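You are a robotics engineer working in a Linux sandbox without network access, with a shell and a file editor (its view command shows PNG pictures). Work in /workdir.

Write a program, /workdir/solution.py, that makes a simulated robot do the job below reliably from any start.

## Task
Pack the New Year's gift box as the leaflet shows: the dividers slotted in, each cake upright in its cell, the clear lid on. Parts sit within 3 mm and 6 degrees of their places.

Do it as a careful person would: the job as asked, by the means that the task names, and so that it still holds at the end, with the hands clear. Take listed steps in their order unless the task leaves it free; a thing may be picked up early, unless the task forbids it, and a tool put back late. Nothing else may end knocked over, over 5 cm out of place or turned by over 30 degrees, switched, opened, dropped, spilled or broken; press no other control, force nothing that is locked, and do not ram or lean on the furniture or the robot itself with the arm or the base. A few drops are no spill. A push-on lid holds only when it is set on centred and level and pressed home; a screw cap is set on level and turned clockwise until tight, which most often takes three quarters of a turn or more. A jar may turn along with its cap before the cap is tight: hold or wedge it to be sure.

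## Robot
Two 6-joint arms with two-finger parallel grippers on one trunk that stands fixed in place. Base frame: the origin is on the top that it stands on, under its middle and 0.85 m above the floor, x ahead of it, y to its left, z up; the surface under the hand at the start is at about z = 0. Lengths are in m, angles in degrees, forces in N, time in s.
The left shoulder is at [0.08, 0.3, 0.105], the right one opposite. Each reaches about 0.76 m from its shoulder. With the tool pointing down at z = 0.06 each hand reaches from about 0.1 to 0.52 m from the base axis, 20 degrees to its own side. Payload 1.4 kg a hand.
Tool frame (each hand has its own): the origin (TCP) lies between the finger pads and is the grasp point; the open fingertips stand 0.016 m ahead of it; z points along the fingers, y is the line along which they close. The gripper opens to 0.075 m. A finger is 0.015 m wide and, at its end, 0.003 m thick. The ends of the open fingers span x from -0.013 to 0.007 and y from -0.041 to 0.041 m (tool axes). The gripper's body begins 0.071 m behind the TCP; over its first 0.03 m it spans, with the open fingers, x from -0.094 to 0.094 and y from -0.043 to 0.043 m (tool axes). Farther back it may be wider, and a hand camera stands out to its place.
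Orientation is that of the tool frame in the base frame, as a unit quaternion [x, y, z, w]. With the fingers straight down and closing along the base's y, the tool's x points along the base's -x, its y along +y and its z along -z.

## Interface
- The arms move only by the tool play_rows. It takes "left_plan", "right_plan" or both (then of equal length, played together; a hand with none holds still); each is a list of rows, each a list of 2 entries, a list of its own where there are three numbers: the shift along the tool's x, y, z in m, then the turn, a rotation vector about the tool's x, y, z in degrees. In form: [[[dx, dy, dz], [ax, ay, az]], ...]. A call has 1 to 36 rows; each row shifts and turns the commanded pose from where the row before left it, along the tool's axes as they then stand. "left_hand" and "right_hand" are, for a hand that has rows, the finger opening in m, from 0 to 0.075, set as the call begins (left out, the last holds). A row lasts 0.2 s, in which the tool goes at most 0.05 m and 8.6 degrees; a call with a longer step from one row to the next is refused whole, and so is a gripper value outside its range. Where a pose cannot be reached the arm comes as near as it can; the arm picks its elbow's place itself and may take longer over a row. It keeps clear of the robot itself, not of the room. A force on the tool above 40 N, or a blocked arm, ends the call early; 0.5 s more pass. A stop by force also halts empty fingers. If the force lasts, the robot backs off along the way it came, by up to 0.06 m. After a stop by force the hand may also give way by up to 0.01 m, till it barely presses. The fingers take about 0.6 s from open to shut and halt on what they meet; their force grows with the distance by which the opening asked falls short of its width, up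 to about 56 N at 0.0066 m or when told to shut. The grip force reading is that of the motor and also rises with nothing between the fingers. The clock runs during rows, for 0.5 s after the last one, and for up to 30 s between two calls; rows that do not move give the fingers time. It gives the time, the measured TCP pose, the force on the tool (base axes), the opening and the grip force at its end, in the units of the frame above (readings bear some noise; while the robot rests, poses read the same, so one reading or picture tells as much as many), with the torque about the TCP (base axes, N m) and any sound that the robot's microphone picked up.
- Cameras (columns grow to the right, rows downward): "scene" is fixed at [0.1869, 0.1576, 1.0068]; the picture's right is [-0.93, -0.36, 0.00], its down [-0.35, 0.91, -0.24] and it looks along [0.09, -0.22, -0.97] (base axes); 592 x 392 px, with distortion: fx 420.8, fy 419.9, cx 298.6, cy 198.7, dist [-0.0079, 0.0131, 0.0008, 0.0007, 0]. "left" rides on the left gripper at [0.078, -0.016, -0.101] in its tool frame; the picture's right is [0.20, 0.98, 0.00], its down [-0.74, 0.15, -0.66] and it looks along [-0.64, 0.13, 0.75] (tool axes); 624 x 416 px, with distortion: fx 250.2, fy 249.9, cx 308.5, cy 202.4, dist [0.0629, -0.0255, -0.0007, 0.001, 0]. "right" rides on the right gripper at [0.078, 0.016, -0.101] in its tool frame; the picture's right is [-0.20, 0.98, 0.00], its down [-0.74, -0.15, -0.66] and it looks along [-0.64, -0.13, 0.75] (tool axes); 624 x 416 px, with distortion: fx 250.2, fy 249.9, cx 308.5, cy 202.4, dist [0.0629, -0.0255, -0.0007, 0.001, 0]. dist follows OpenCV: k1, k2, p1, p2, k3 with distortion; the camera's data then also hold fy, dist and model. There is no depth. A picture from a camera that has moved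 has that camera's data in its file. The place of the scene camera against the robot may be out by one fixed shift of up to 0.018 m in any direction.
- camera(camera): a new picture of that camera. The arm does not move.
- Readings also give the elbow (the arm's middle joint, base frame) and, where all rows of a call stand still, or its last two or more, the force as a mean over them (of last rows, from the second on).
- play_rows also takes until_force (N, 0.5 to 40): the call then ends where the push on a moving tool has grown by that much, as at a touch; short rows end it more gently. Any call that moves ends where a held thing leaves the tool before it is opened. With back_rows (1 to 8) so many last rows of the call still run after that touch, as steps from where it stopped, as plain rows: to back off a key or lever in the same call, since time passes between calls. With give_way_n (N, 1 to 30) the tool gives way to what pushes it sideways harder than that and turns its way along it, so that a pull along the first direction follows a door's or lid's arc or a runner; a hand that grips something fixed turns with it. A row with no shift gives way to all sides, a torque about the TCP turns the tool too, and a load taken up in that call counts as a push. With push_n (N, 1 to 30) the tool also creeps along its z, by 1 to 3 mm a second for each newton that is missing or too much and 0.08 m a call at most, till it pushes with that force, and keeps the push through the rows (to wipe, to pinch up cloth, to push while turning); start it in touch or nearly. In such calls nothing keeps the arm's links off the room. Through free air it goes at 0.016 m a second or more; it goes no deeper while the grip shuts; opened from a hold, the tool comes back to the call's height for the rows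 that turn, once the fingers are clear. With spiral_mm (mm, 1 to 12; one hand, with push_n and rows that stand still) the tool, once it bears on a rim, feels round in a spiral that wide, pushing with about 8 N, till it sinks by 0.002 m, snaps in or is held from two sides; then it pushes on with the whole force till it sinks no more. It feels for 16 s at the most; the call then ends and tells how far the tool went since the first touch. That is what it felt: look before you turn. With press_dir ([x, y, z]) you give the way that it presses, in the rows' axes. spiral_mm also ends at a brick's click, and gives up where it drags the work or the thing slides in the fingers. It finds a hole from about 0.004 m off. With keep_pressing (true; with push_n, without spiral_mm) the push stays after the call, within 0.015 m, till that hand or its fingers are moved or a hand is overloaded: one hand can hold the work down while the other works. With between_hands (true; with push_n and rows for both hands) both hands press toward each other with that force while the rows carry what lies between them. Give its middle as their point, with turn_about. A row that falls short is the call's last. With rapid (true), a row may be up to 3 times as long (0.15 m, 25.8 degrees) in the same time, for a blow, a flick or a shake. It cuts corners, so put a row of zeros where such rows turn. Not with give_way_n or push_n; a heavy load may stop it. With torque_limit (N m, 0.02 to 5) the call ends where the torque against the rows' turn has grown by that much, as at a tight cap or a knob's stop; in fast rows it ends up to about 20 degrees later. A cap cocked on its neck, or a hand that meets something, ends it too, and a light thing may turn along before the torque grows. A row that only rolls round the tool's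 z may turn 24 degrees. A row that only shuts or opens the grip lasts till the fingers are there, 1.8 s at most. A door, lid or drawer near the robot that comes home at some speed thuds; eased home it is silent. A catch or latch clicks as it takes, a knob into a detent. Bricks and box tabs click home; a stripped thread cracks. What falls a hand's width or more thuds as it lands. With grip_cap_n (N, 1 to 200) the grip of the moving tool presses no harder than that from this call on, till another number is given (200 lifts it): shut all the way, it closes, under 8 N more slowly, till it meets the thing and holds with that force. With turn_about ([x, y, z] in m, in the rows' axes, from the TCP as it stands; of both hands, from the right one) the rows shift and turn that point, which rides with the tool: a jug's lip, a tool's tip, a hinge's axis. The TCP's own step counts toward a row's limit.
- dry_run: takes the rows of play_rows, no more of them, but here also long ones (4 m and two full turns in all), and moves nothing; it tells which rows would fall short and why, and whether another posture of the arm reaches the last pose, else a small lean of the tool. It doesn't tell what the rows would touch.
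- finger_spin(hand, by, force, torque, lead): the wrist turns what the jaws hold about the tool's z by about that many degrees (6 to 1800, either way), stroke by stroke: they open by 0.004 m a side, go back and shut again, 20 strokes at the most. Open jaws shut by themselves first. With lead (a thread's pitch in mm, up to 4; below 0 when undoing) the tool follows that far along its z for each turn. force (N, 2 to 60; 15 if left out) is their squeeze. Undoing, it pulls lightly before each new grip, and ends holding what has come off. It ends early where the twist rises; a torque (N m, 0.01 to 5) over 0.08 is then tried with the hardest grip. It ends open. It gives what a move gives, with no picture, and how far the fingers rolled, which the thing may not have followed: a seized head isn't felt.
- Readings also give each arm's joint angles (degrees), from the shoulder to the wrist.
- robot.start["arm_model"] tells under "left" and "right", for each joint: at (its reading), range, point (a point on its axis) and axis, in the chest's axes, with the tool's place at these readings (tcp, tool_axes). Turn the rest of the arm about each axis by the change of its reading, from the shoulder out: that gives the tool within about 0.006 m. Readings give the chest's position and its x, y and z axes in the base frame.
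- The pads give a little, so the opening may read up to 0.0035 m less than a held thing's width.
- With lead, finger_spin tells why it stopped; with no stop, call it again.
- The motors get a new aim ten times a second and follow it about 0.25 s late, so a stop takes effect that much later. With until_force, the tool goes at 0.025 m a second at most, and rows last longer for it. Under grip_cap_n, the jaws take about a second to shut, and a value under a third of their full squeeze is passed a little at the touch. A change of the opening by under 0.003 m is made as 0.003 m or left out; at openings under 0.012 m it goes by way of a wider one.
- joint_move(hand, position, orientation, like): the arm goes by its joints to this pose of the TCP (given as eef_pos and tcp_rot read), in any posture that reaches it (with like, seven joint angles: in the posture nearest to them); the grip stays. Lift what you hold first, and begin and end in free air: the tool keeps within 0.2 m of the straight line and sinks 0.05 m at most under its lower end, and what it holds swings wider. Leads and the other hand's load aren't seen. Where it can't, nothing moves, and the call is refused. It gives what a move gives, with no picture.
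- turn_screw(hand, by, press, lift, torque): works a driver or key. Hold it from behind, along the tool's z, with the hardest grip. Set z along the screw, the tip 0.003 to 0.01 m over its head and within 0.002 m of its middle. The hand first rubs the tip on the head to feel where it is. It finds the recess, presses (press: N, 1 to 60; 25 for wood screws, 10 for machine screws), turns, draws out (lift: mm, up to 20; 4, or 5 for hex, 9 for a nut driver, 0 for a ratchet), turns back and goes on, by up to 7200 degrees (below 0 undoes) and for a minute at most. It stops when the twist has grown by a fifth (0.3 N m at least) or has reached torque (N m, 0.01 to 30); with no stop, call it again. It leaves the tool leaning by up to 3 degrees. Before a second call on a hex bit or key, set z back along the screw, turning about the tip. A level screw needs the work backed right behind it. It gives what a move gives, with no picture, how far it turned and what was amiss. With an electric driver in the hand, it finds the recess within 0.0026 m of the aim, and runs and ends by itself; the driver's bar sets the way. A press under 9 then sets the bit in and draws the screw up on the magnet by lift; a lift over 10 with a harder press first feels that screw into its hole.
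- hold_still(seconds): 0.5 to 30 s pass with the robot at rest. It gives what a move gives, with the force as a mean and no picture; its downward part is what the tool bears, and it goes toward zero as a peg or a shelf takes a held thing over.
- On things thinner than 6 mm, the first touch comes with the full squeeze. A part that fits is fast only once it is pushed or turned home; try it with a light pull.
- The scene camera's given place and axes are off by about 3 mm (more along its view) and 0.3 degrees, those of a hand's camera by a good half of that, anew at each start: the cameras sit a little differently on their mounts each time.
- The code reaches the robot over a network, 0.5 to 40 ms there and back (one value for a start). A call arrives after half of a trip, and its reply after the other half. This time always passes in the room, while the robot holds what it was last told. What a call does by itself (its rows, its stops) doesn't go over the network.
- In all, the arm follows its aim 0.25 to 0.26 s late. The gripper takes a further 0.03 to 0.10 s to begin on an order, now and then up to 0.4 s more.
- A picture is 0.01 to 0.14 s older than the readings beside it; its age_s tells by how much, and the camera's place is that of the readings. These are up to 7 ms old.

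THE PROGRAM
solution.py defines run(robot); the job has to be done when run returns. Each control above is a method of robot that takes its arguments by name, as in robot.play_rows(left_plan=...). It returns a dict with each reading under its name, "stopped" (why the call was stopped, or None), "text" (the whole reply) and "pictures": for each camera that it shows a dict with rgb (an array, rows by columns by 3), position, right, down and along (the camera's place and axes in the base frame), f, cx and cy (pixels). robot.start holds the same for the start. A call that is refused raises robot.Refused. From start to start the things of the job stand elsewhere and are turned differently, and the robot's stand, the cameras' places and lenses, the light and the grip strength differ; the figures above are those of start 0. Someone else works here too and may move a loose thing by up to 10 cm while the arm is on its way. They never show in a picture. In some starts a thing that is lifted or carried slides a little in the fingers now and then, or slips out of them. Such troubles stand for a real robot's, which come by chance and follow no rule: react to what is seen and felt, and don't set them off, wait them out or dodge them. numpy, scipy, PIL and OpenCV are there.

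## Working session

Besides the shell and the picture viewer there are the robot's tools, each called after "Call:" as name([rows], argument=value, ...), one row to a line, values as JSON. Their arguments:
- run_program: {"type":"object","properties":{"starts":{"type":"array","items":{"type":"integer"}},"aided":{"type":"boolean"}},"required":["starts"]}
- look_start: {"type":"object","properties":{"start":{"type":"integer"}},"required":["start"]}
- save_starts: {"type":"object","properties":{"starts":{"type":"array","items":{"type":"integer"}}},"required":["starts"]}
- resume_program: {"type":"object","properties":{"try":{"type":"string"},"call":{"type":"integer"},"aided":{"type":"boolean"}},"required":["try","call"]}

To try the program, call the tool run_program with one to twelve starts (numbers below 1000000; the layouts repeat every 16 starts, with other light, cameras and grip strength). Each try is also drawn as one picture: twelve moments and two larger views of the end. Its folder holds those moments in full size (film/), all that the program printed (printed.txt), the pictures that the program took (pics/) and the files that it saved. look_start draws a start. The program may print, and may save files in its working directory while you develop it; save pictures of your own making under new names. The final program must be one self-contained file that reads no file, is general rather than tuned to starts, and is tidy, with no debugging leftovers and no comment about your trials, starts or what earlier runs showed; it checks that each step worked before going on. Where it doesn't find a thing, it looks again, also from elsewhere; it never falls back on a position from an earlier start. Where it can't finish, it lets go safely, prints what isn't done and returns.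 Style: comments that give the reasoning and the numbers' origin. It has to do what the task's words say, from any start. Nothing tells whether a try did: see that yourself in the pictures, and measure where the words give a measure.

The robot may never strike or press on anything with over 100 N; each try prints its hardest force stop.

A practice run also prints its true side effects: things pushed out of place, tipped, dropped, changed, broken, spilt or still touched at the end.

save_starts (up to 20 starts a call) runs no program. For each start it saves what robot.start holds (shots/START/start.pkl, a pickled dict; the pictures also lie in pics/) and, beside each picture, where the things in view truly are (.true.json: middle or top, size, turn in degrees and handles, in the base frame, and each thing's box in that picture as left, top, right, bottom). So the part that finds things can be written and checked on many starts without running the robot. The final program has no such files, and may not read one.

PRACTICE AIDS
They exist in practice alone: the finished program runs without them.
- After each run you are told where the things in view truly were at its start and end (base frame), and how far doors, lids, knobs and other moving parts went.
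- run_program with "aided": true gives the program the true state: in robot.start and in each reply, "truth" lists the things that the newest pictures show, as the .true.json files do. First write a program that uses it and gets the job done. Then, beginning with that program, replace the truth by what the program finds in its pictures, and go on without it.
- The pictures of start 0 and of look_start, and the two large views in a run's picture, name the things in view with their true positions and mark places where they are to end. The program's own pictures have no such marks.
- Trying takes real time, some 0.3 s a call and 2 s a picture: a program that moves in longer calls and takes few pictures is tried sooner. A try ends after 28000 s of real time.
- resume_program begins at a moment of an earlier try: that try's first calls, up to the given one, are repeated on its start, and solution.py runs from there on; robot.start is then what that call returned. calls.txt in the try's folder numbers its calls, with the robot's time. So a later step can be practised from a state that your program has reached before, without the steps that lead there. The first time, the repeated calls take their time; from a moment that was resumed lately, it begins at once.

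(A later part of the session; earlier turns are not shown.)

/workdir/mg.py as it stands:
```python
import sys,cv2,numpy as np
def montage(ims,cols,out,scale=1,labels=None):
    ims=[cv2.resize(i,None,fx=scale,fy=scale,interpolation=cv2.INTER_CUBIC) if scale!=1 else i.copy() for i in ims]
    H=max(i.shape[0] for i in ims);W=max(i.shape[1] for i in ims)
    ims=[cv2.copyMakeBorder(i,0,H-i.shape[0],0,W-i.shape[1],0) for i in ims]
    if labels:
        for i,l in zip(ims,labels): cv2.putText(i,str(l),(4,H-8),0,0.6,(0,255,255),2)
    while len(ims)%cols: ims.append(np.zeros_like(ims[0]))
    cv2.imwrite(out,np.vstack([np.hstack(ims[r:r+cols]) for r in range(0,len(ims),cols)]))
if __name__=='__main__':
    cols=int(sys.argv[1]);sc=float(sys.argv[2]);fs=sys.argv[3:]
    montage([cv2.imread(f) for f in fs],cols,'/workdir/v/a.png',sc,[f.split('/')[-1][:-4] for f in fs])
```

Call:
run_program(starts=[1,8], aided=true)

```text
start 1: the program ran to its end; ended at 37 s after 66 calls; force stops 0; side effects: none; picture: runs/004_start1/film.png
truly, at the start (base frame, m): long divider middle [0.441, -0.178, 0.025], turned -96.0 degrees; short divider middle [0.409, -0.175, 0.025], turned -96.0 degrees; short divider middle [0.377, -0.171, 0.025], turned -96.0 degrees; short divider middle [0.345, -0.168, 0.025], turned -96.0 degrees; green tea cake middle [0.257, 0.119, 0.03], turned -6.0 degrees; canele middle [0.391, 0.168, 0.03], turned -6.0 degrees; strawberry cake middle [0.487, -0.218, 0.03], turned -6.0 degrees; canele middle [0.327, 0.175, 0.03], turned -6.0 degrees; canele middle [0.384, 0.105, 0.03], turned -6.0 degrees; strawberry cake middle [0.263, 0.181, 0.03], turned -6.0 degrees; canele middle [0.321, 0.112, 0.03], turned -6.0 degrees;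 green tea cake middle [0.495, -0.139, 0.03], turned -6.0 degrees; gift box lid middle [0.488, 0.058, 0.044], turned -96.0 degrees; shop scale tare button middle [0.418, 0.302, 0.064], slid to -0.0 (shut 0.0, open 0.002); rusk pouch middle [0.311, -0.366, 0.011], turned -98.0 degrees; shop scale middle [0.568, 0.346, 0.21], turned -96.0 degrees
truly, at the end (base frame, m): long divider middle [0.441, -0.178, 0.025], turned -96.0 degrees; short divider middle [0.409, -0.175, 0.025], turned -96.0 degrees; short divider middle [0.377, -0.171, 0.025], turned -96.0 degrees; short divider middle [0.345, -0.168, 0.025], turned -96.0 degrees; green tea cake middle [0.257, 0.119, 0.03], turned -6.0 degrees; canele middle [0.391, 0.168, 0.03], turned -6.0 degrees; strawberry cake middle [0.487, -0.218, 0.03], turned -6.0 degrees; canele middle [0.327, 0.175, 0.03], turned -6.0 degrees; canele middle [0.384, 0.105, 0.03], turned -6.0 degrees; strawberry cake middle [0.263, 0.181, 0.03], turned -6.0 degrees; canele middle [0.321, 0.112, 0.03], turned -6.0 degrees; green tea cake middle [0.495, -0.139, 0.03], turned -6.0 degrees; gift box lid middle [0.488, 0.058, 0.044], turned -96.0 degrees; gift box middle [0.263, -0.144, 0.025], turned -96.0 degrees; gift packing tray middle [0.369, -0.055, 0.011], turned -96.0 degrees; rusk pouch middle [0.311, -0.366, 0.011], turned -98.0 degrees
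truly, parts that move: shop scale tare button slides from 0 (shut) to 2 (open) mm: -0 at the start, -0 to -0 on the way, -0 at the end; sample drawer slides from 0 (shut) to 360 (open) mm: 0 at the start, 0 to 0 on the way, 0 at the end
}, {'name': 'short divider', 'centre': [0.409, -0.175, 0.025], 'size': [0.086, 0.002, 0.027], 'yaw': -96.0, 'tilt': 0, 'foot_top_z': [0.011, 0.038]}, {'name': 'short divider', 'centre': [0.377, -0.171, 0.025], 'size': [0.086, 0.002, 0.027], 'yaw': -96.0, 'tilt': 0, 'foot_top_z': [0.011, 0.038]}, {'name': 'short divider', 'centre': [0.345, -0.168, 0.025], 'size': [0.086, 0.002, 0.027], 'yaw': -96.0, 'tilt': 0, 'foot_top_z': [0.011, 0.038]}, {'name': 'green tea cake', 'centre': [0.257, 0.119, 0.03], 'size': [0.033, 0.033, 0.038], 'yaw': -6.0, 'tilt': 0, 'foot_top_z': [0.011, 0.049]}, {'name': 'canele', 'centre': [0.391, 0.168, 0.03], 'size': [0.033, 0.033, 0.038], 'yaw': -6.0, 'tilt': 0, 'foot_top_z': [0.011, 0.049]}, {'name': 'strawberry cake', 'centre': [0.487, -0.218, 0.03], 'size': [0.033, 0.033, 0.038], 'yaw': -6.0, 'tilt': 0, 'foot_top_z': [0.011, 0.049]}, {'name': 'canele', 'centre': [0.327, 0.175, 0.03], 'size': [0.033, 0.033, 0.038], 'yaw': -6.0, 'tilt': 0, 'foot_top_z': [0.011, 0.049]}, {'name': 'canele', 'centre': [0.384, 0.105, 0.03], 'size': [0.033, 0.033, 0.038], 'yaw': -6.0, 'tilt': 0, 'foot_top_z': [0.011, 0.049]}, {'name': 'strawberry cake', 'centre': [0.263, 0.181, 0.03], 'size': [0.033, 0.033, 0.038], 'yaw': -6.0, 'tilt': 0, 'foot_top_z': [0.011, 0.049]}, {'name': 'canele', 'centre': [0.321, 0.112, 0.03], 'size': [0.033, 0.033, 0.038], 'yaw': -6.0, 'tilt': 0, 'foot_top_z': [0.011, 0.049]}, {'name': 'green tea cake', 'centre': [0.495, -0.139, 0.03], 'size': [0.033, 0.033, 0.038], 'yaw': -6.0, 'tilt': 0, 'foot_top_z': [0.011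, 0.049]}, {'name': 'gift box lid', 'centre': [0.488, 0.058, 0.044], 'size': [0.191, 0.103, 0.066], 'yaw': -96.0, 'tilt': 0, 'foot_top_z': [0.011, 0.077]}, {'name': 'gift box', 'centre': [0.263, -0.144, 0.025], 'size': [0.193, 0.105, 0.027], 'yaw': -96.0, 'tilt': 0, 'foot_top_z': [0.011, 0.038]}, {'name': 'gift packing tray', 'centre': [0.369, -0.055, 0.011], 'size': [0.5, 0.33, 0.021], 'yaw': -96.0, 'tilt': 0, 'foot_top_z': [0.0, 0.021]}, {'name': 'rusk pouch', 'centre': [0.311, -0.366, 0.011], 'size': [0.1, 0.18, 0.022], 'yaw': -98.0, 'tilt': 0, 'foot_top_z': [0.0, 0.022]}], 'pictures': {}}
36.3 ght_joint angles: [28.6, 8.0, 0.0, 96.6, 72.6, 89.6, 35.2]
right_elbow: [0.1101, -0.2729, 0.366]
chest position: [-0.0, -0.0002, 0.1051]
chest axes: [[1.0, 0.0, 0.0], [0.0, 1.0, 0.0], [0.0, 0.0, 1.0]]
after jm r 37.4 q [28.  9. 96. 75. 90. 34.] lag [-0.3   0.84 -0.82  0.63  0.4  -0.49] tau [ 0.28  0.6   1.96  1.23 -0.09 -0.1 ]

start 8: the program ran to its end; ended at 38 s after 66 calls; force stops 0; side effects: none; picture: runs/004_start8/film.png
truly, at the start (base frame, m): long divider middle [0.48, -0.06, 0.025], turned -83.0 degrees; short divider middle [0.448, -0.064, 0.025], turned -83.0 degrees; short divider middle [0.417, -0.068, 0.025], turned -83.0 degrees; short divider middle [0.385, -0.072, 0.025], turned -83.0 degrees; green tea cake middle [0.234, 0.188, 0.03], turned 7.0 degrees; canele middle [0.354, 0.266, 0.03], turned 7.0 degrees; strawberry cake middle [0.534, -0.089, 0.03], turned 7.0 degrees; canele middle [0.29, 0.258, 0.03], turned 7.0 degrees; canele middle [0.361, 0.203, 0.03], turned 7.0 degrees; strawberry cake middle [0.226, 0.25, 0.03], turned 7.0 degrees; canele middle [0.298, 0.196, 0.03], turned 7.0 degrees; green tea cake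 middle [0.524, -0.009, 0.03], turned 7.0 degrees; gift box lid middle [0.473, 0.181, 0.044], turned -83.0 degrees; rusk pouch middle [0.396, -0.272, 0.011], turned -85.0 degrees; shop scale tare button middle [0.35, 0.403, 0.064], slid to -0.0 (shut 0.0, open 0.002); rusk pouch middle [0.41, -0.386, 0.011], turned -80.0 degrees
truly, at the end (base frame, m): long divider middle [0.48, -0.06, 0.025], turned -83.0 degrees; short divider middle [0.448, -0.064, 0.025], turned -83.0 degrees; short divider middle [0.417, -0.068, 0.025], turned -83.0 degrees; short divider middle [0.385, -0.072, 0.025], turned -83.0 degrees; green tea cake middle [0.234, 0.188, 0.03], turned 7.0 degrees; canele middle [0.354, 0.266, 0.03], turned 7.0 degrees; strawberry cake middle [0.534, -0.089, 0.03], turned 7.0 degrees; canele middle [0.29, 0.258, 0.03], turned 7.0 degrees; canele middle [0.361, 0.203, 0.03], turned 7.0 degrees; strawberry cake middle [0.226, 0.25, 0.03], turned 7.0 degrees; canele middle [0.298, 0.196, 0.03], turned 7.0 degrees; green tea cake middle [0.524, -0.009, 0.03], turned 7.0 degrees; gift box lid middle [0.473, 0.181, 0.044], turned -83.0 degrees; gift box middle [0.3, -0.067, 0.025], turned -83.0 degrees; gift packing tray middle [0.383, 0.044, 0.011], turned -83.0 degrees; rusk pouch middle [0.396, -0.272, 0.011], turned -85.0 degrees
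truly, parts that move: shop scale tare button slides from 0 (shut) to 2 (open) mm: -0 at the start, -0 to -0 on the way, -0 at the end
name': 'short divider', 'centre': [0.448, -0.064, 0.025], 'size': [0.086, 0.002, 0.027], 'yaw': -83.0, 'tilt': 0, 'foot_top_z': [0.011, 0.038]}, {'name': 'short divider', 'centre': [0.417, -0.068, 0.025], 'size': [0.086, 0.002, 0.027], 'yaw': -83.0, 'tilt': 0, 'foot_top_z': [0.011, 0.038]}, {'name': 'short divider', 'centre': [0.385, -0.072, 0.025], 'size': [0.086, 0.002, 0.027], 'yaw': -83.0, 'tilt': 0, 'foot_top_z': [0.011, 0.038]}, {'name': 'green tea cake', 'centre': [0.234, 0.188, 0.03], 'size': [0.033, 0.033, 0.038], 'yaw': 7.0, 'tilt': 0, 'foot_top_z': [0.011, 0.049]}, {'name': 'canele', 'centre': [0.354, 0.266, 0.03], 'size': [0.033, 0.033, 0.038], 'yaw': 7.0, 'tilt': 0, 'foot_top_z': [0.011, 0.049]}, {'name': 'strawberry cake', 'centre': [0.534, -0.089, 0.03], 'size': [0.033, 0.033, 0.038], 'yaw': 7.0, 'tilt': 0, 'foot_top_z': [0.011, 0.049]}, {'name': 'canele', 'centre': [0.29, 0.258, 0.03], 'size': [0.033, 0.033, 0.038], 'yaw': 7.0, 'tilt': 0, 'foot_top_z': [0.011, 0.049]}, {'name': 'canele', 'centre': [0.361, 0.203, 0.03], 'size': [0.033, 0.033, 0.038], 'yaw': 7.0, 'tilt': 0, 'foot_top_z': [0.011, 0.049]}, {'name': 'strawberry cake', 'centre': [0.226, 0.25, 0.03], 'size': [0.033, 0.033, 0.038], 'yaw': 7.0, 'tilt': 0, 'foot_top_z': [0.011, 0.049]}, {'name': 'canele', 'centre': [0.298, 0.196, 0.03], 'size': [0.033, 0.033, 0.038], 'yaw': 7.0, 'tilt': 0, 'foot_top_z': [0.011, 0.049]}, {'name': 'green tea cake', 'centre': [0.524, -0.009, 0.03], 'size': [0.033, 0.033, 0.038], 'yaw': 7.0, 'tilt': 0, 'foot_top_z': [0.011, 0.049]}, {'name': 'gift box lid', 'centre': [0.473, 0.181, 0.044], 'size': [0.191, 0.103, 0.066], 'yaw': -83.0, 'tilt':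 0, 'foot_top_z': [0.011, 0.077]}, {'name': 'gift box', 'centre': [0.3, -0.067, 0.025], 'size': [0.193, 0.105, 0.027], 'yaw': -83.0, 'tilt': 0, 'foot_top_z': [0.011, 0.038]}, {'name': 'gift packing tray', 'centre': [0.383, 0.044, 0.011], 'size': [0.5, 0.33, 0.021], 'yaw': -83.0, 'tilt': 0, 'foot_top_z': [0.0, 0.021]}, {'name': 'rusk pouch', 'centre': [0.396, -0.272, 0.011], 'size': [0.1, 0.18, 0.022], 'yaw': -85.0, 'tilt': 0, 'foot_top_z': [0.0, 0.022]}], 'pictures': {}}
36.5 t_joint angles: [37.6, 26.9, 0.0, 71.0, 78.7, 89.6, 27.1]
right_elbow: [0.1701, -0.2152, 0.3398]
chest position: [0.0001, 0.0002, 0.105]
chest axes: [[1.0, 0.0, 0.0], [0.0, 1.0, 0.0], [0.0, 0.0, 1.0]]
after jm r 37.6 q [ 38.  83. -43. 139.  90.  31.] lag [   0.19   55.79 -113.63   58.09    0.38    0.64] tau [-0.08  0.85  1.67  1.08  0.14 -0.2 ]
```

```bash
cd /workdir; ls runs; cat runs/*_start8/printed.txt | cut -c1-230
```

```text
002_start1
003_start0
004_start1
004_start8
 r 2.3 q [39. 24. 77. 79. 90. 32.] lag [-0.    1.1  -1.24  0.6   0.65  0.56] tau [ 0.2   0.81  2.12  1.47 -0.03 -0.19] 
 l 2.3 q [11.  9. 92. 80. 90. 18.] lag [ 0.21 -1.17  0.71 -0.59  0.51  0.79] tau [-0.69 -0.45 -1.79 -1.16  0.27 -0.05] 
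sweep r 3.3 q [40. 25. 78. 81. 92. 34.] lag [ 0.53  0.84 -0.08  0.63  0.8   0.7 ] tau [-0.09 -0.01  0.75  0.68  0.07 -0.13] 
sweep l 3.3 q [12. 10. 93. 82. 92. 20.] lag [ 0.27 -0.22  0.38  0.81  0.6   0.54] tau [-0.28 -0.58 -1.3  -0.67  0.08 -0.06] 
sweep r 4.3 q [41. 26. 79. 83. 94. 36.] lag [0.51 0.97 0.71 0.65 0.88 0.76] tau [-0.51 -0.79 -0.5   0.11  0.17 -0.09] 
sweep l 4.3 q [13. 11. 94. 84. 94. 22.] lag [0.37 0.7  0.9  0.47 0.8  0.58] tau [-0.34 -0.69 -0.57  0.08  0.19 -0.16] 
sweep r 5.2 q [40. 25. 78. 81. 92. 34.] lag [-0.12  0.09 -0.37 -0.79 -0.6  -0.73] tau [ 0.53  0.43  1.35  1.04 -0.15  0.01] 
sweep l 5.2 q [12. 10. 93. 82. 92. 20.] lag [-0.31 -0.33 -0.03 -0.9  -0.72 -0.82] tau [ 0.46  0.15  0.03 -0.08 -0.24  0.1 ] 
sweep r 6.2 q [39. 24. 77. 79. 90. 32.] lag [-0.24 -0.74 -0.77 -0.66 -0.82 -0.61] tau [0.22 0.88 0.85 0.18 0.01 0.03] 
sweep l 6.2 q [11.  9. 92. 80. 90. 18.] lag [-0.45 -1.25 -0.82 -0.92 -0.95 -0.93] tau [0.12 0.88 0.85 0.02 0.03 0.08] 
sweep r 7.1 q [38. 23. 76. 77. 88. 30.] lag [-0.38 -1.53 -0.71 -0.63 -0.97 -0.48] tau [0.21 1.05 0.76 0.01 0.05 0.08] 
sweep l 7.1 q [10.  8. 91. 78. 88. 16.] lag [-0.31 -0.84 -1.25 -0.55 -0.8  -0.52] tau [ 0.42  0.82  0.88  0.11 -0.16  0.11] 
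sweep r 8.1 q [37. 22. 75. 75. 86. 28.] lag [-0.21 -0.89 -1.21 -0.41 -0.89 -0.86] tau [ 0.25  1.15  0.8  -0.01  0.04  0.05] 
sweep l 8.1 q [ 9.  7. 90. 76. 86. 14.] lag [-0.3  -1.03 -1.28 -0.55 -0.91 -0.83] tau [ 0.41  0.96  0.84  0.01 -0.11  0.15] 
sweep r 9.0 q [38. 23. 76. 77. 88. 30.] lag [ 0.42  0.09 -0.25  0.94  0.59  0.58] tau [-0.04  0.23 -0.1  -0.32  0.01 -0.04] 
sweep l 9.0 q [10.  8. 91. 78. 88. 16.] lag [ 0.25 -0.18 -0.16  0.69  0.53  0.54] tau [-0.43  0.01  0.1   0.03  0.25 -0.11] 
sweep r 9.9 q [39. 24. 77. 79. 90. 32.] lag [0.4  0.89 0.87 0.59 0.73 0.72] tau [-0.15 -0.75 -0.41  0.13 -0.   -0.08] 
sweep l 9.9 q [11.  9. 92. 80. 90. 18.] lag [0.43 0.8  0.7  0.73 0.86 0.88] tau [-0.42 -0.61 -0.57 -0.02  0.19 -0.1 ] 
 r 11.3 q [ 45.   9. 100.  59.  99.  37.] lag [ 0.57 -1.16  0.79 -1.17  1.12  0.85] tau [-0.03 -0.53 -2.35 -1.73 -0.03  0.09] 
 l 11.3 q [ 13.   3. 110.  66.  90.  20.] lag [ 0.42 -1.09  0.73 -1.08  0.78  0.78] tau [-0.58 -0.32 -1.83 -1.27  0.31 -0.07] 
 r 13.5 q [46. 22. 84. 74. 90. -6.] lag [ 0.28  0.65 -0.74  0.54 -0.78 -1.15] tau [-0.19  0.95  2.61  1.72  0.1   0.04] 
 l 13.5 q [ 20.   4. 110.  66.  90. -18.] lag [ 0.36 -0.81  0.51 -0.72  0.48 -1.02] tau [-0.09 -0.09 -0.77 -0.58  0.02 -0.03] 
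 r 15.7 q [ 48.  18.  89.  73.  90. -49.] lag [ 0.35 -1.29  0.85 -0.58 -0.7  -0.74] tau [ 0.16 -0.75 -2.22 -1.49  0.12 -0.17] 
 l 15.7 q [ 27.   0. 113.  66.  90. -56.] lag [ 0.39 -1.06  0.8  -0.71  0.59 -0.88] tau [ 0.01 -0.32 -1.54 -1.06  0.05 -0.12] 
 r 18.1 q [ 44.  14.  88.  78.  90. -53.] lag [-0.5  -1.13 -0.75  0.66 -0.66 -0.7 ] tau [ 0.25  0.38 -0.18 -0.53 -0.15 -0.  ] 
 l 18.1 q [ 21.  32.  64.  83.  90. -17.] lag [-0.37  1.29 -1.23  0.63  0.44  0.67] tau [ 0.03  1.17  2.71  1.98 -0.16  0.07] 
 r 20.3 q [ 44.  12. 101.  58.  78. -52.] lag [-0.32 -1.24  0.96 -1.08 -0.89  0.15] tau [ 0.42 -0.54 -1.52 -0.98 -0.11 -0.16] 
 l 20.3 q [17. 32. 63. 75. 94. 23.] lag [-0.33  0.81 -0.56 -0.97  0.73  1.07] tau [ 0.39  1.17  2.6   2.09 -0.18 -0.18] 
 r 21.9 q [ 38.  43.  54.  83.  90. -59.] lag [-0.04  1.39 -1.19  1.37  0.98 -0.56] tau [-0.21  1.4   2.91  2.46 -0.31  0.49] 
 l 21.9 q [17. 35. 65. 80. 90. 24.] lag [-0.24  1.39  0.42  0.74 -0.68  0.58] tau [ 0.2  -0.41  0.01  0.3   0.04 -0.08] 
 r 23.2 q [ 35.  70.  -5. 115.  90. -17.] lag [ -2.47  24.46 -50.88  28.78   0.72  26.76] tau [ 0.21  1.46  2.72  2.33 -0.28  0.34] 
 l 23.2 q [ 17.  37.  58.  77.  84. -35.] lag [  0.23   1.87  -3.84  -2.4   -5.35 -35.57] tau [-0.22  1.1   2.83  2.42  0.14 -0.01] 
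['right hand out of reach, approached as far as the arm can: row 4 (row 4: joint 4 at its end (1 is at the shoulder); short by 0.004 m and 3.0 degrees)']
 r 25.6 q [ 33.  78. -26. 128.  90.  26.] lag [ -0.59  39.2  -86.66  46.49   0.38  28.05] tau [ 0.17 -1.23 -2.9  -2.31 -0.1  -0.03] 
 l 25.6 q [21. 19. 75. 75. 90. -2.] lag [ -4.43 -11.2   13.44 -10.88  -3.62 -36.89] tau [-0.19  0.14 -0.65 -0.86  0.04 -0.03] 
 r 27.8 q [ 36.  85. -55. 150.  90.  74.] lag [   5.91   67.01 -143.47   75.64    0.43   34.96] tau [ 0.24 -0.64 -2.17 -1.52 -0.31  0.17] 
 l 27.8 q [ 31.   1. 109.  70.  90.  38.] lag [-10.85 -20.29  24.57 -10.02   2.61 -43.17] tau [-0.5  -0.44 -2.1  -1.65  0.02  0.27] 
 r 29.9 q [ 39.  94. -58. 144.  90.  32.] lag [   4.65   74.15 -151.97   79.16    0.4    30.64] tau [ 0.04 -0.83 -0.51  0.23 -0.13  0.05] 
 l 29.9 q [ 31.   2. 113.  65.  90.  38.] lag [-11.05 -19.31  23.53  -9.78   2.62 -44.09] tau [-0.7  -0.36 -1.76 -1.3   0.21  0.21] 
 r 31.3 q [ 39.  94. -58. 144.  90.  32.] lag [   4.57   74.17 -152.21   79.49    0.37   31.28] tau [-0.05 -0.95 -0.9  -0.06 -0.08  0.09] 
 l 31.3 q [ 31.   2. 113.  65.  90.  38.] lag [-11.02 -19.43  23.64  -9.93   2.67 -44.06] tau [-0.21  0.16 -0.27 -0.37  0.2   0.02] 
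0.0502 0.0 0.0502
 r 32.7 q [ 39.  94. -58. 144.  90.  32.] lag [   4.54   74.17 -152.42   79.7     0.37   31.36] tau [-0.13 -0.85 -0.9  -0.15  0.01  0.05] 
 l 32.7 q [ 31.   2. 113.  65.  90.  38.] lag [-11.02 -19.39  23.59  -9.91   2.67 -44.06] tau [-0.34  0.13 -0.68 -0.74  0.18  0.12] 
0.033 0.1 0.033
 r 34.0 q [ 39.  94. -58. 144.  90.  32.] lag [   4.54   74.17 -152.42   79.7     0.37   31.36] tau [-0.52 -0.7  -0.68 -0.05  0.19 -0.02] 
 l 34.0 q [ 31.   2. 113.  65.  90.  38.] lag [-11.02 -19.39  23.59  -9.91   2.67 -44.06] tau [-0.6   0.01 -0.67 -0.64  0.33  0.09] 
0.0149 0.1 0.0149
 r 35.4 q [ 39.  94. -58. 144.  90.  32.] lag [   4.47   74.13 -152.38   79.66    0.27   31.44] tau [-0.3  -0.63 -0.48  0.1   0.06 -0.03] 
 l 35.4 q [ 31.   2. 113.  65.  90.  38.] lag [-11.02 -19.39  23.59  -9.91   2.67 -44.06] tau [-0.46  0.34 -0.61 -0.81  0.27  0.1 ] 
0.0 44.1 0.0
every row is in reach
{'stopped': None, 'text': 'right hand would fall short: row 1 (row 1: joint 4 at its end (1 is at the shoulder); short by 0.27 m and 0.0 degrees; no clear posture reaches the last pose from here)', 'right hand would fall short': '
36.5 t_joint angles: [37.6, 26.9, 0.0, 71.0, 78.7, 89.6, 27.1]
right_elbow: [0.1701, -0.2152, 0.3398]
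chest position: [0.0001, 0.0002, 0.105]
chest axes: [[1.0, 0.0, 0.0], [0.0, 1.0, 0.0], [0.0, 0.0, 1.0]]
after jm r 37.6 q [ 38.  83. -43. 139.  90.  31.] lag [   0.19   55.79 -113.63   58.09    0.38    0.64] tau [-0.08  0.85  1.67  1.08  0.14 -0.2 ] 
```

```bash
cd /workdir; python3 - <<'E'
import pickle,sys
sys.path.insert(0,'.')
from mg import montage
st,log=pickle.load(open('runs/004_start1/log.pkl','rb'))
P=[(i,x[2]['pictures'][x[1]]['rgb'][:,:,::-1]) for i,x in enumerate(log) if x[0]=='pic' and x[1]=='left']
P=P[:8]+P[-3:-2]
montage([p for i,p in P],3,'v/a.png',1,[i for i,p in P])
P=[(i,x[2]['pictures'][x[1]]['rgb'][:,:,::-1]) for i,x in enumerate(log) if x[0]=='pic' and x[1]=='right']
P=P[11:16]+P[-4:]
montage([p for i,p in P],3,'v/b.png',1,[i for i,p in P])
E
```

```text
(no output)
```

View /workdir/v/a.png

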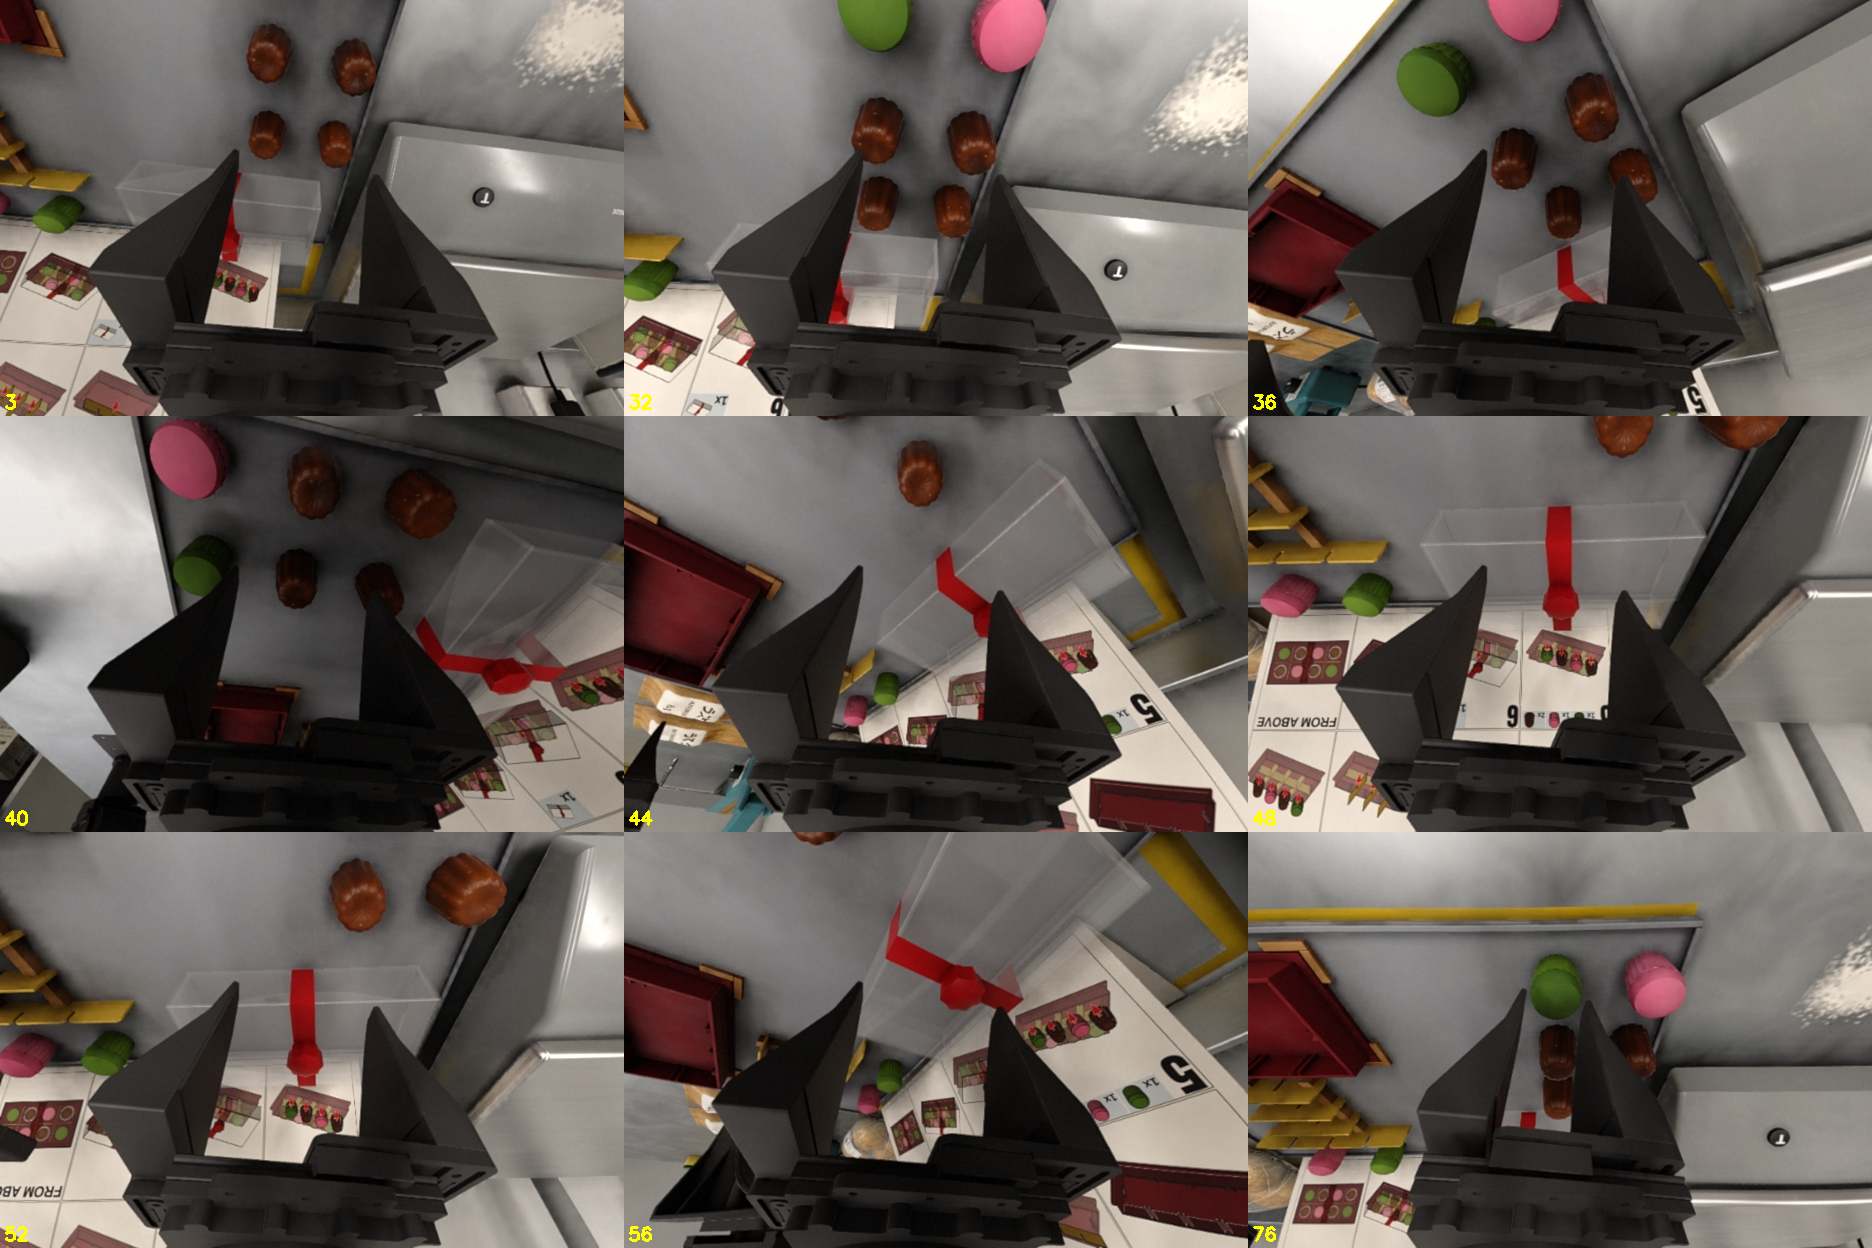

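View /workdir/v/b.png

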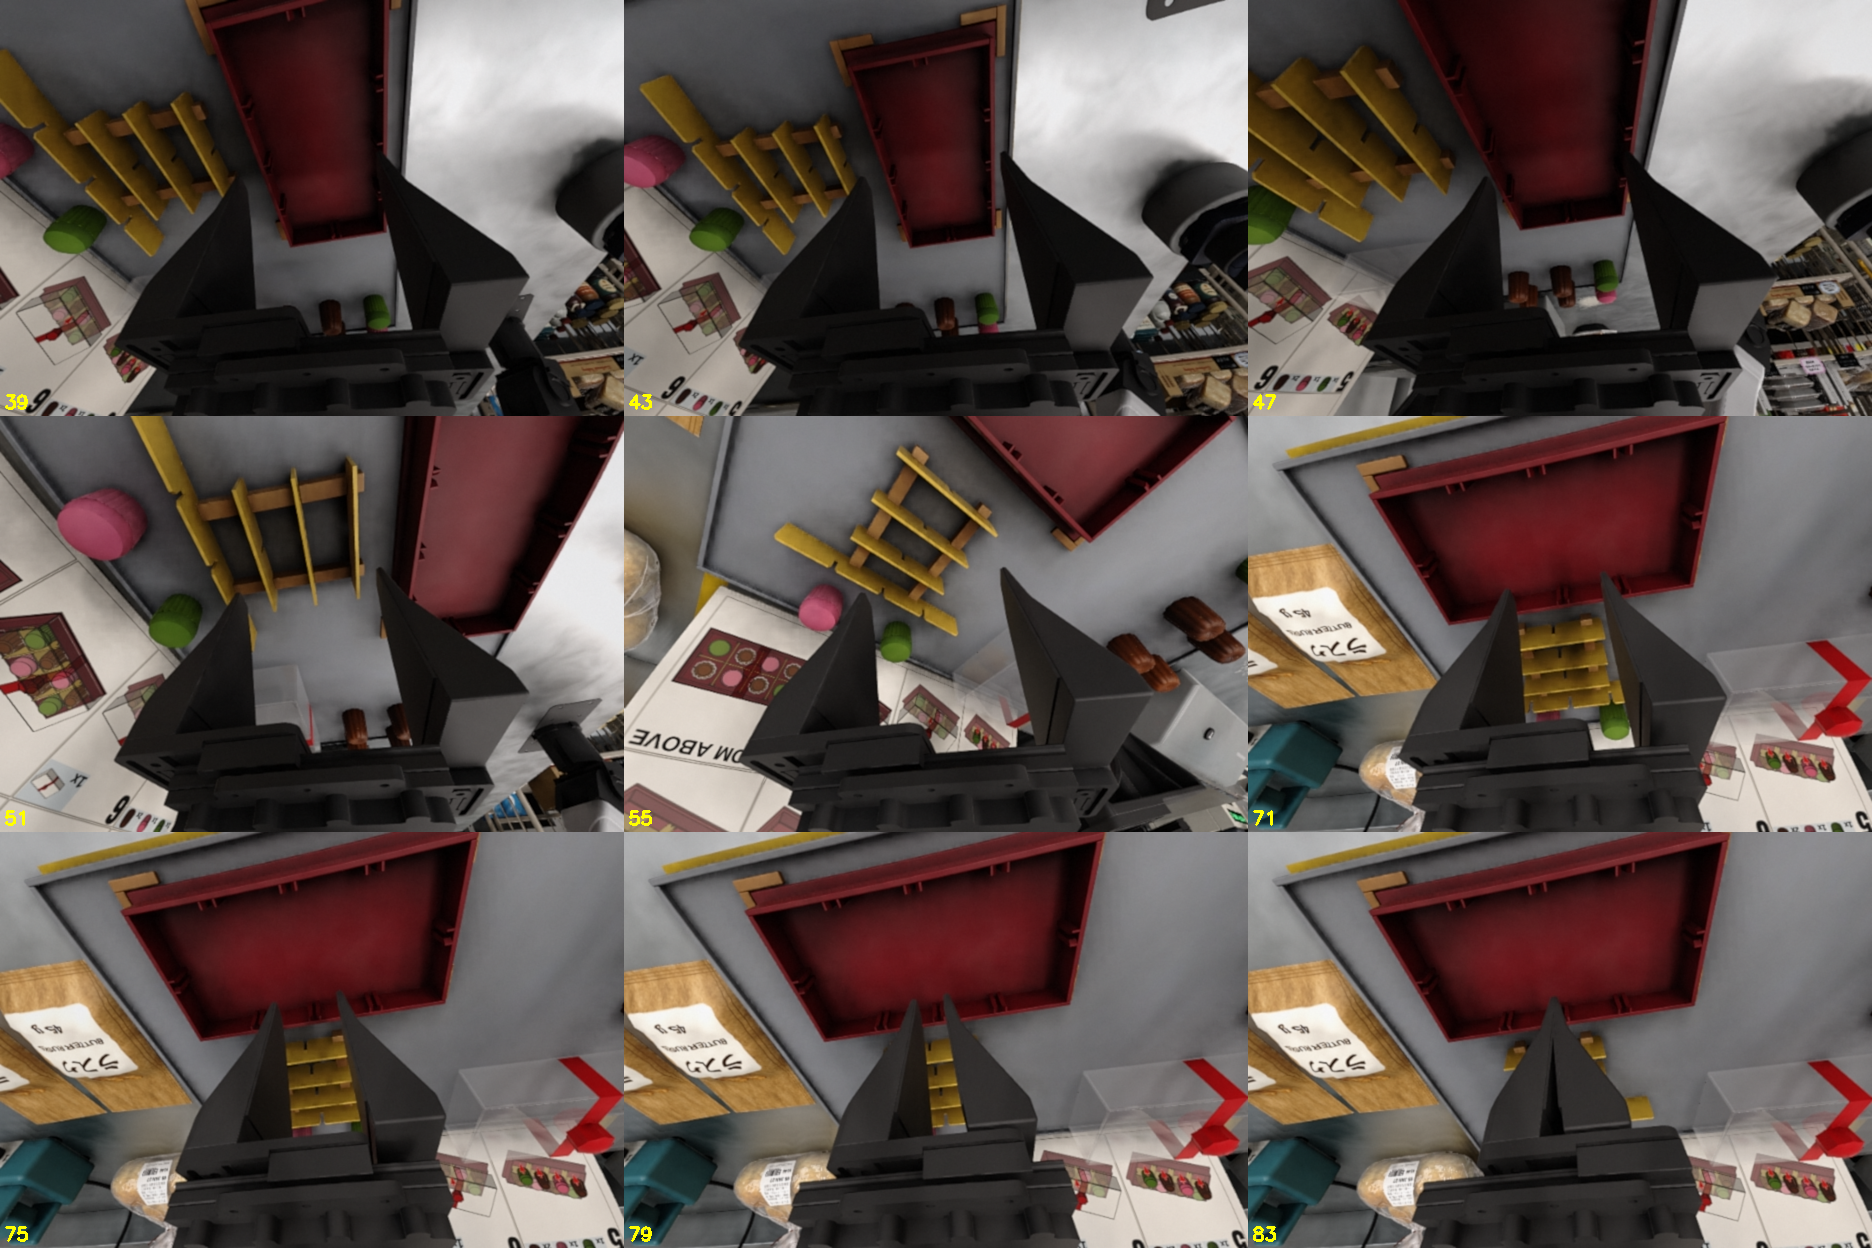

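```bash
cd /workdir; cat > dev/vis0.py <<'E'
import numpy as np, cv2, pickle, sys
from scipy.spatial.transform import Rotation as Rot
from scipy.optimize import least_squares
from scipy.ndimage import map_coordinates
sys.path.insert(0,'/workdir'); sys.path.insert(0,'/workdir/dev')
from kin import *
from mg import montage
def tf(p=(0,0,0),rv=(0,0,0)):
    T=np.eye(4);T[:3,:3]=Rot.from_rotvec(rv).as_matrix();T[:3,3]=p;return T
def inv(T):
    I=np.eye(4);I[:3,:3]=T[:3,:3].T;I[:3,3]=-T[:3,:3].T@T[:3,3];return I
def app(T,P): return np.asarray(P)@T[:3,:3].T+T[:3,3]
def vec(T): return np.r_[T[:3,3],Rot.from_matrix(T[:3,:3]).as_rotvec()]
class View:
    def __init__(s,p):
        s.raw=p['rgb']; im=p['rgb'].astype(np.float32)
        s.f=np.array([p['f'],p.get('fy',p['f'])]); s.c=np.array([p['cx'],p['cy']]); s.d=np.array(p.get('dist',[0]*5),float)
        s.T=np.eye(4); s.T[:3,:3]=Rot.from_matrix(np.array([p['right'],p['down'],p['along']]).T).as_matrix(); s.T[:3,3]=p['position']
        mx=im.max(2);mn=im.min(2);g=(mx-mn<0.25*mx)&(mn>40)&(mx<240)
        m=np.median(im[g]/im[g].mean(1,keepdims=True),0); s.im=im/m
        s.h,s.w=im.shape[:2]
    def proj(s,P):
        z=np.maximum(P[...,2],1e-3); x=P[...,0]/z;y=P[...,1]/z; r=np.minimum(x*x+y*y,2.6);k1,k2,p1,p2,k3=s.d
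        k=1+r*(k1+r*(k2+r*k3))
        return np.stack([x*k+2*p1*x*y+p2*(r+2*x*x),y*k+p1*(r+2*y*y)+2*p2*x*y],-1)*s.f+s.c
    def ray(s,uv):
        uv=np.asarray(uv,float);n=(uv-s.c)/s.f; P=np.concatenate([n,np.ones_like(n[...,:1])],-1)
        for i in range(8): P[...,:2]-=(s.proj(P)-uv)/s.f*0.95
        return P
def load(run,cam=None):
    st,log=pickle.load(open(f'/workdir/runs/{run}/log.pkl','rb'))
    return st,[(i,x[1],View(x[2]['pictures'][x[1]]),x[3]) for i,x in enumerate(log) if x[0]=='pic' and cam in(None,x[1])]
def zoom(v,x0,y0,x1,y1,s,gam=0.6,grid=20,lines=(),pts=()):
    im=v.raw[y0:y1,x0:x1,::-1]; im=((im/255.)**gam*255).astype(np.uint8)
    im=cv2.resize(im,None,fx=s,fy=s,interpolation=cv2.INTER_CUBIC)
    q=lambda p:tuple(np.round(((np.array(p)-[x0,y0]+.5)*s-.5)*16).astype(int).clip(-10**6,10**6).tolist())
    if grid:
        for x in range(-(-x0//grid)*grid,x1,grid):
            cv2.putText(im,str(x),(int((x-x0+.5)*s)-12,12),0,0.4,(0,255,255),1)
            for y in range(-(-y0//grid)*grid,y1,grid): cv2.circle(im,q((x,y)),20,(255,255,0),-1,16,4)
        for y in range(-(-y0//grid)*grid,y1,grid): cv2.putText(im,str(y),(0,int((y-y0+.5)*s)+4),0,0.4,(0,255,255),1)
    for L in lines:
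        for a,b in zip(L[:-1],L[1:]): cv2.line(im,q(a),q(b),(0,255,0),1,16,4)
    for P,col in pts:
        for p in P: cv2.circle(im,q(p),20,col,-1,16,4)
    return im
E
python3 - <<'E'
import sys; sys.path.insert(0,'/workdir/dev')
from vis0 import *
S=[pickle.load(open(f'shots/{i}/start.pkl','rb')) for i in range(16)]
V=[View(s['pictures']['right']) for s in S]
cv2.imwrite('v/a.png',zoom(V[8],70,120,580,416,3.5,0.45))
montage([zoom(v,80,130,570,416,0.95,0.6,40) for v in V],4,'v/b.png')
E
```

```text
(no output)
```

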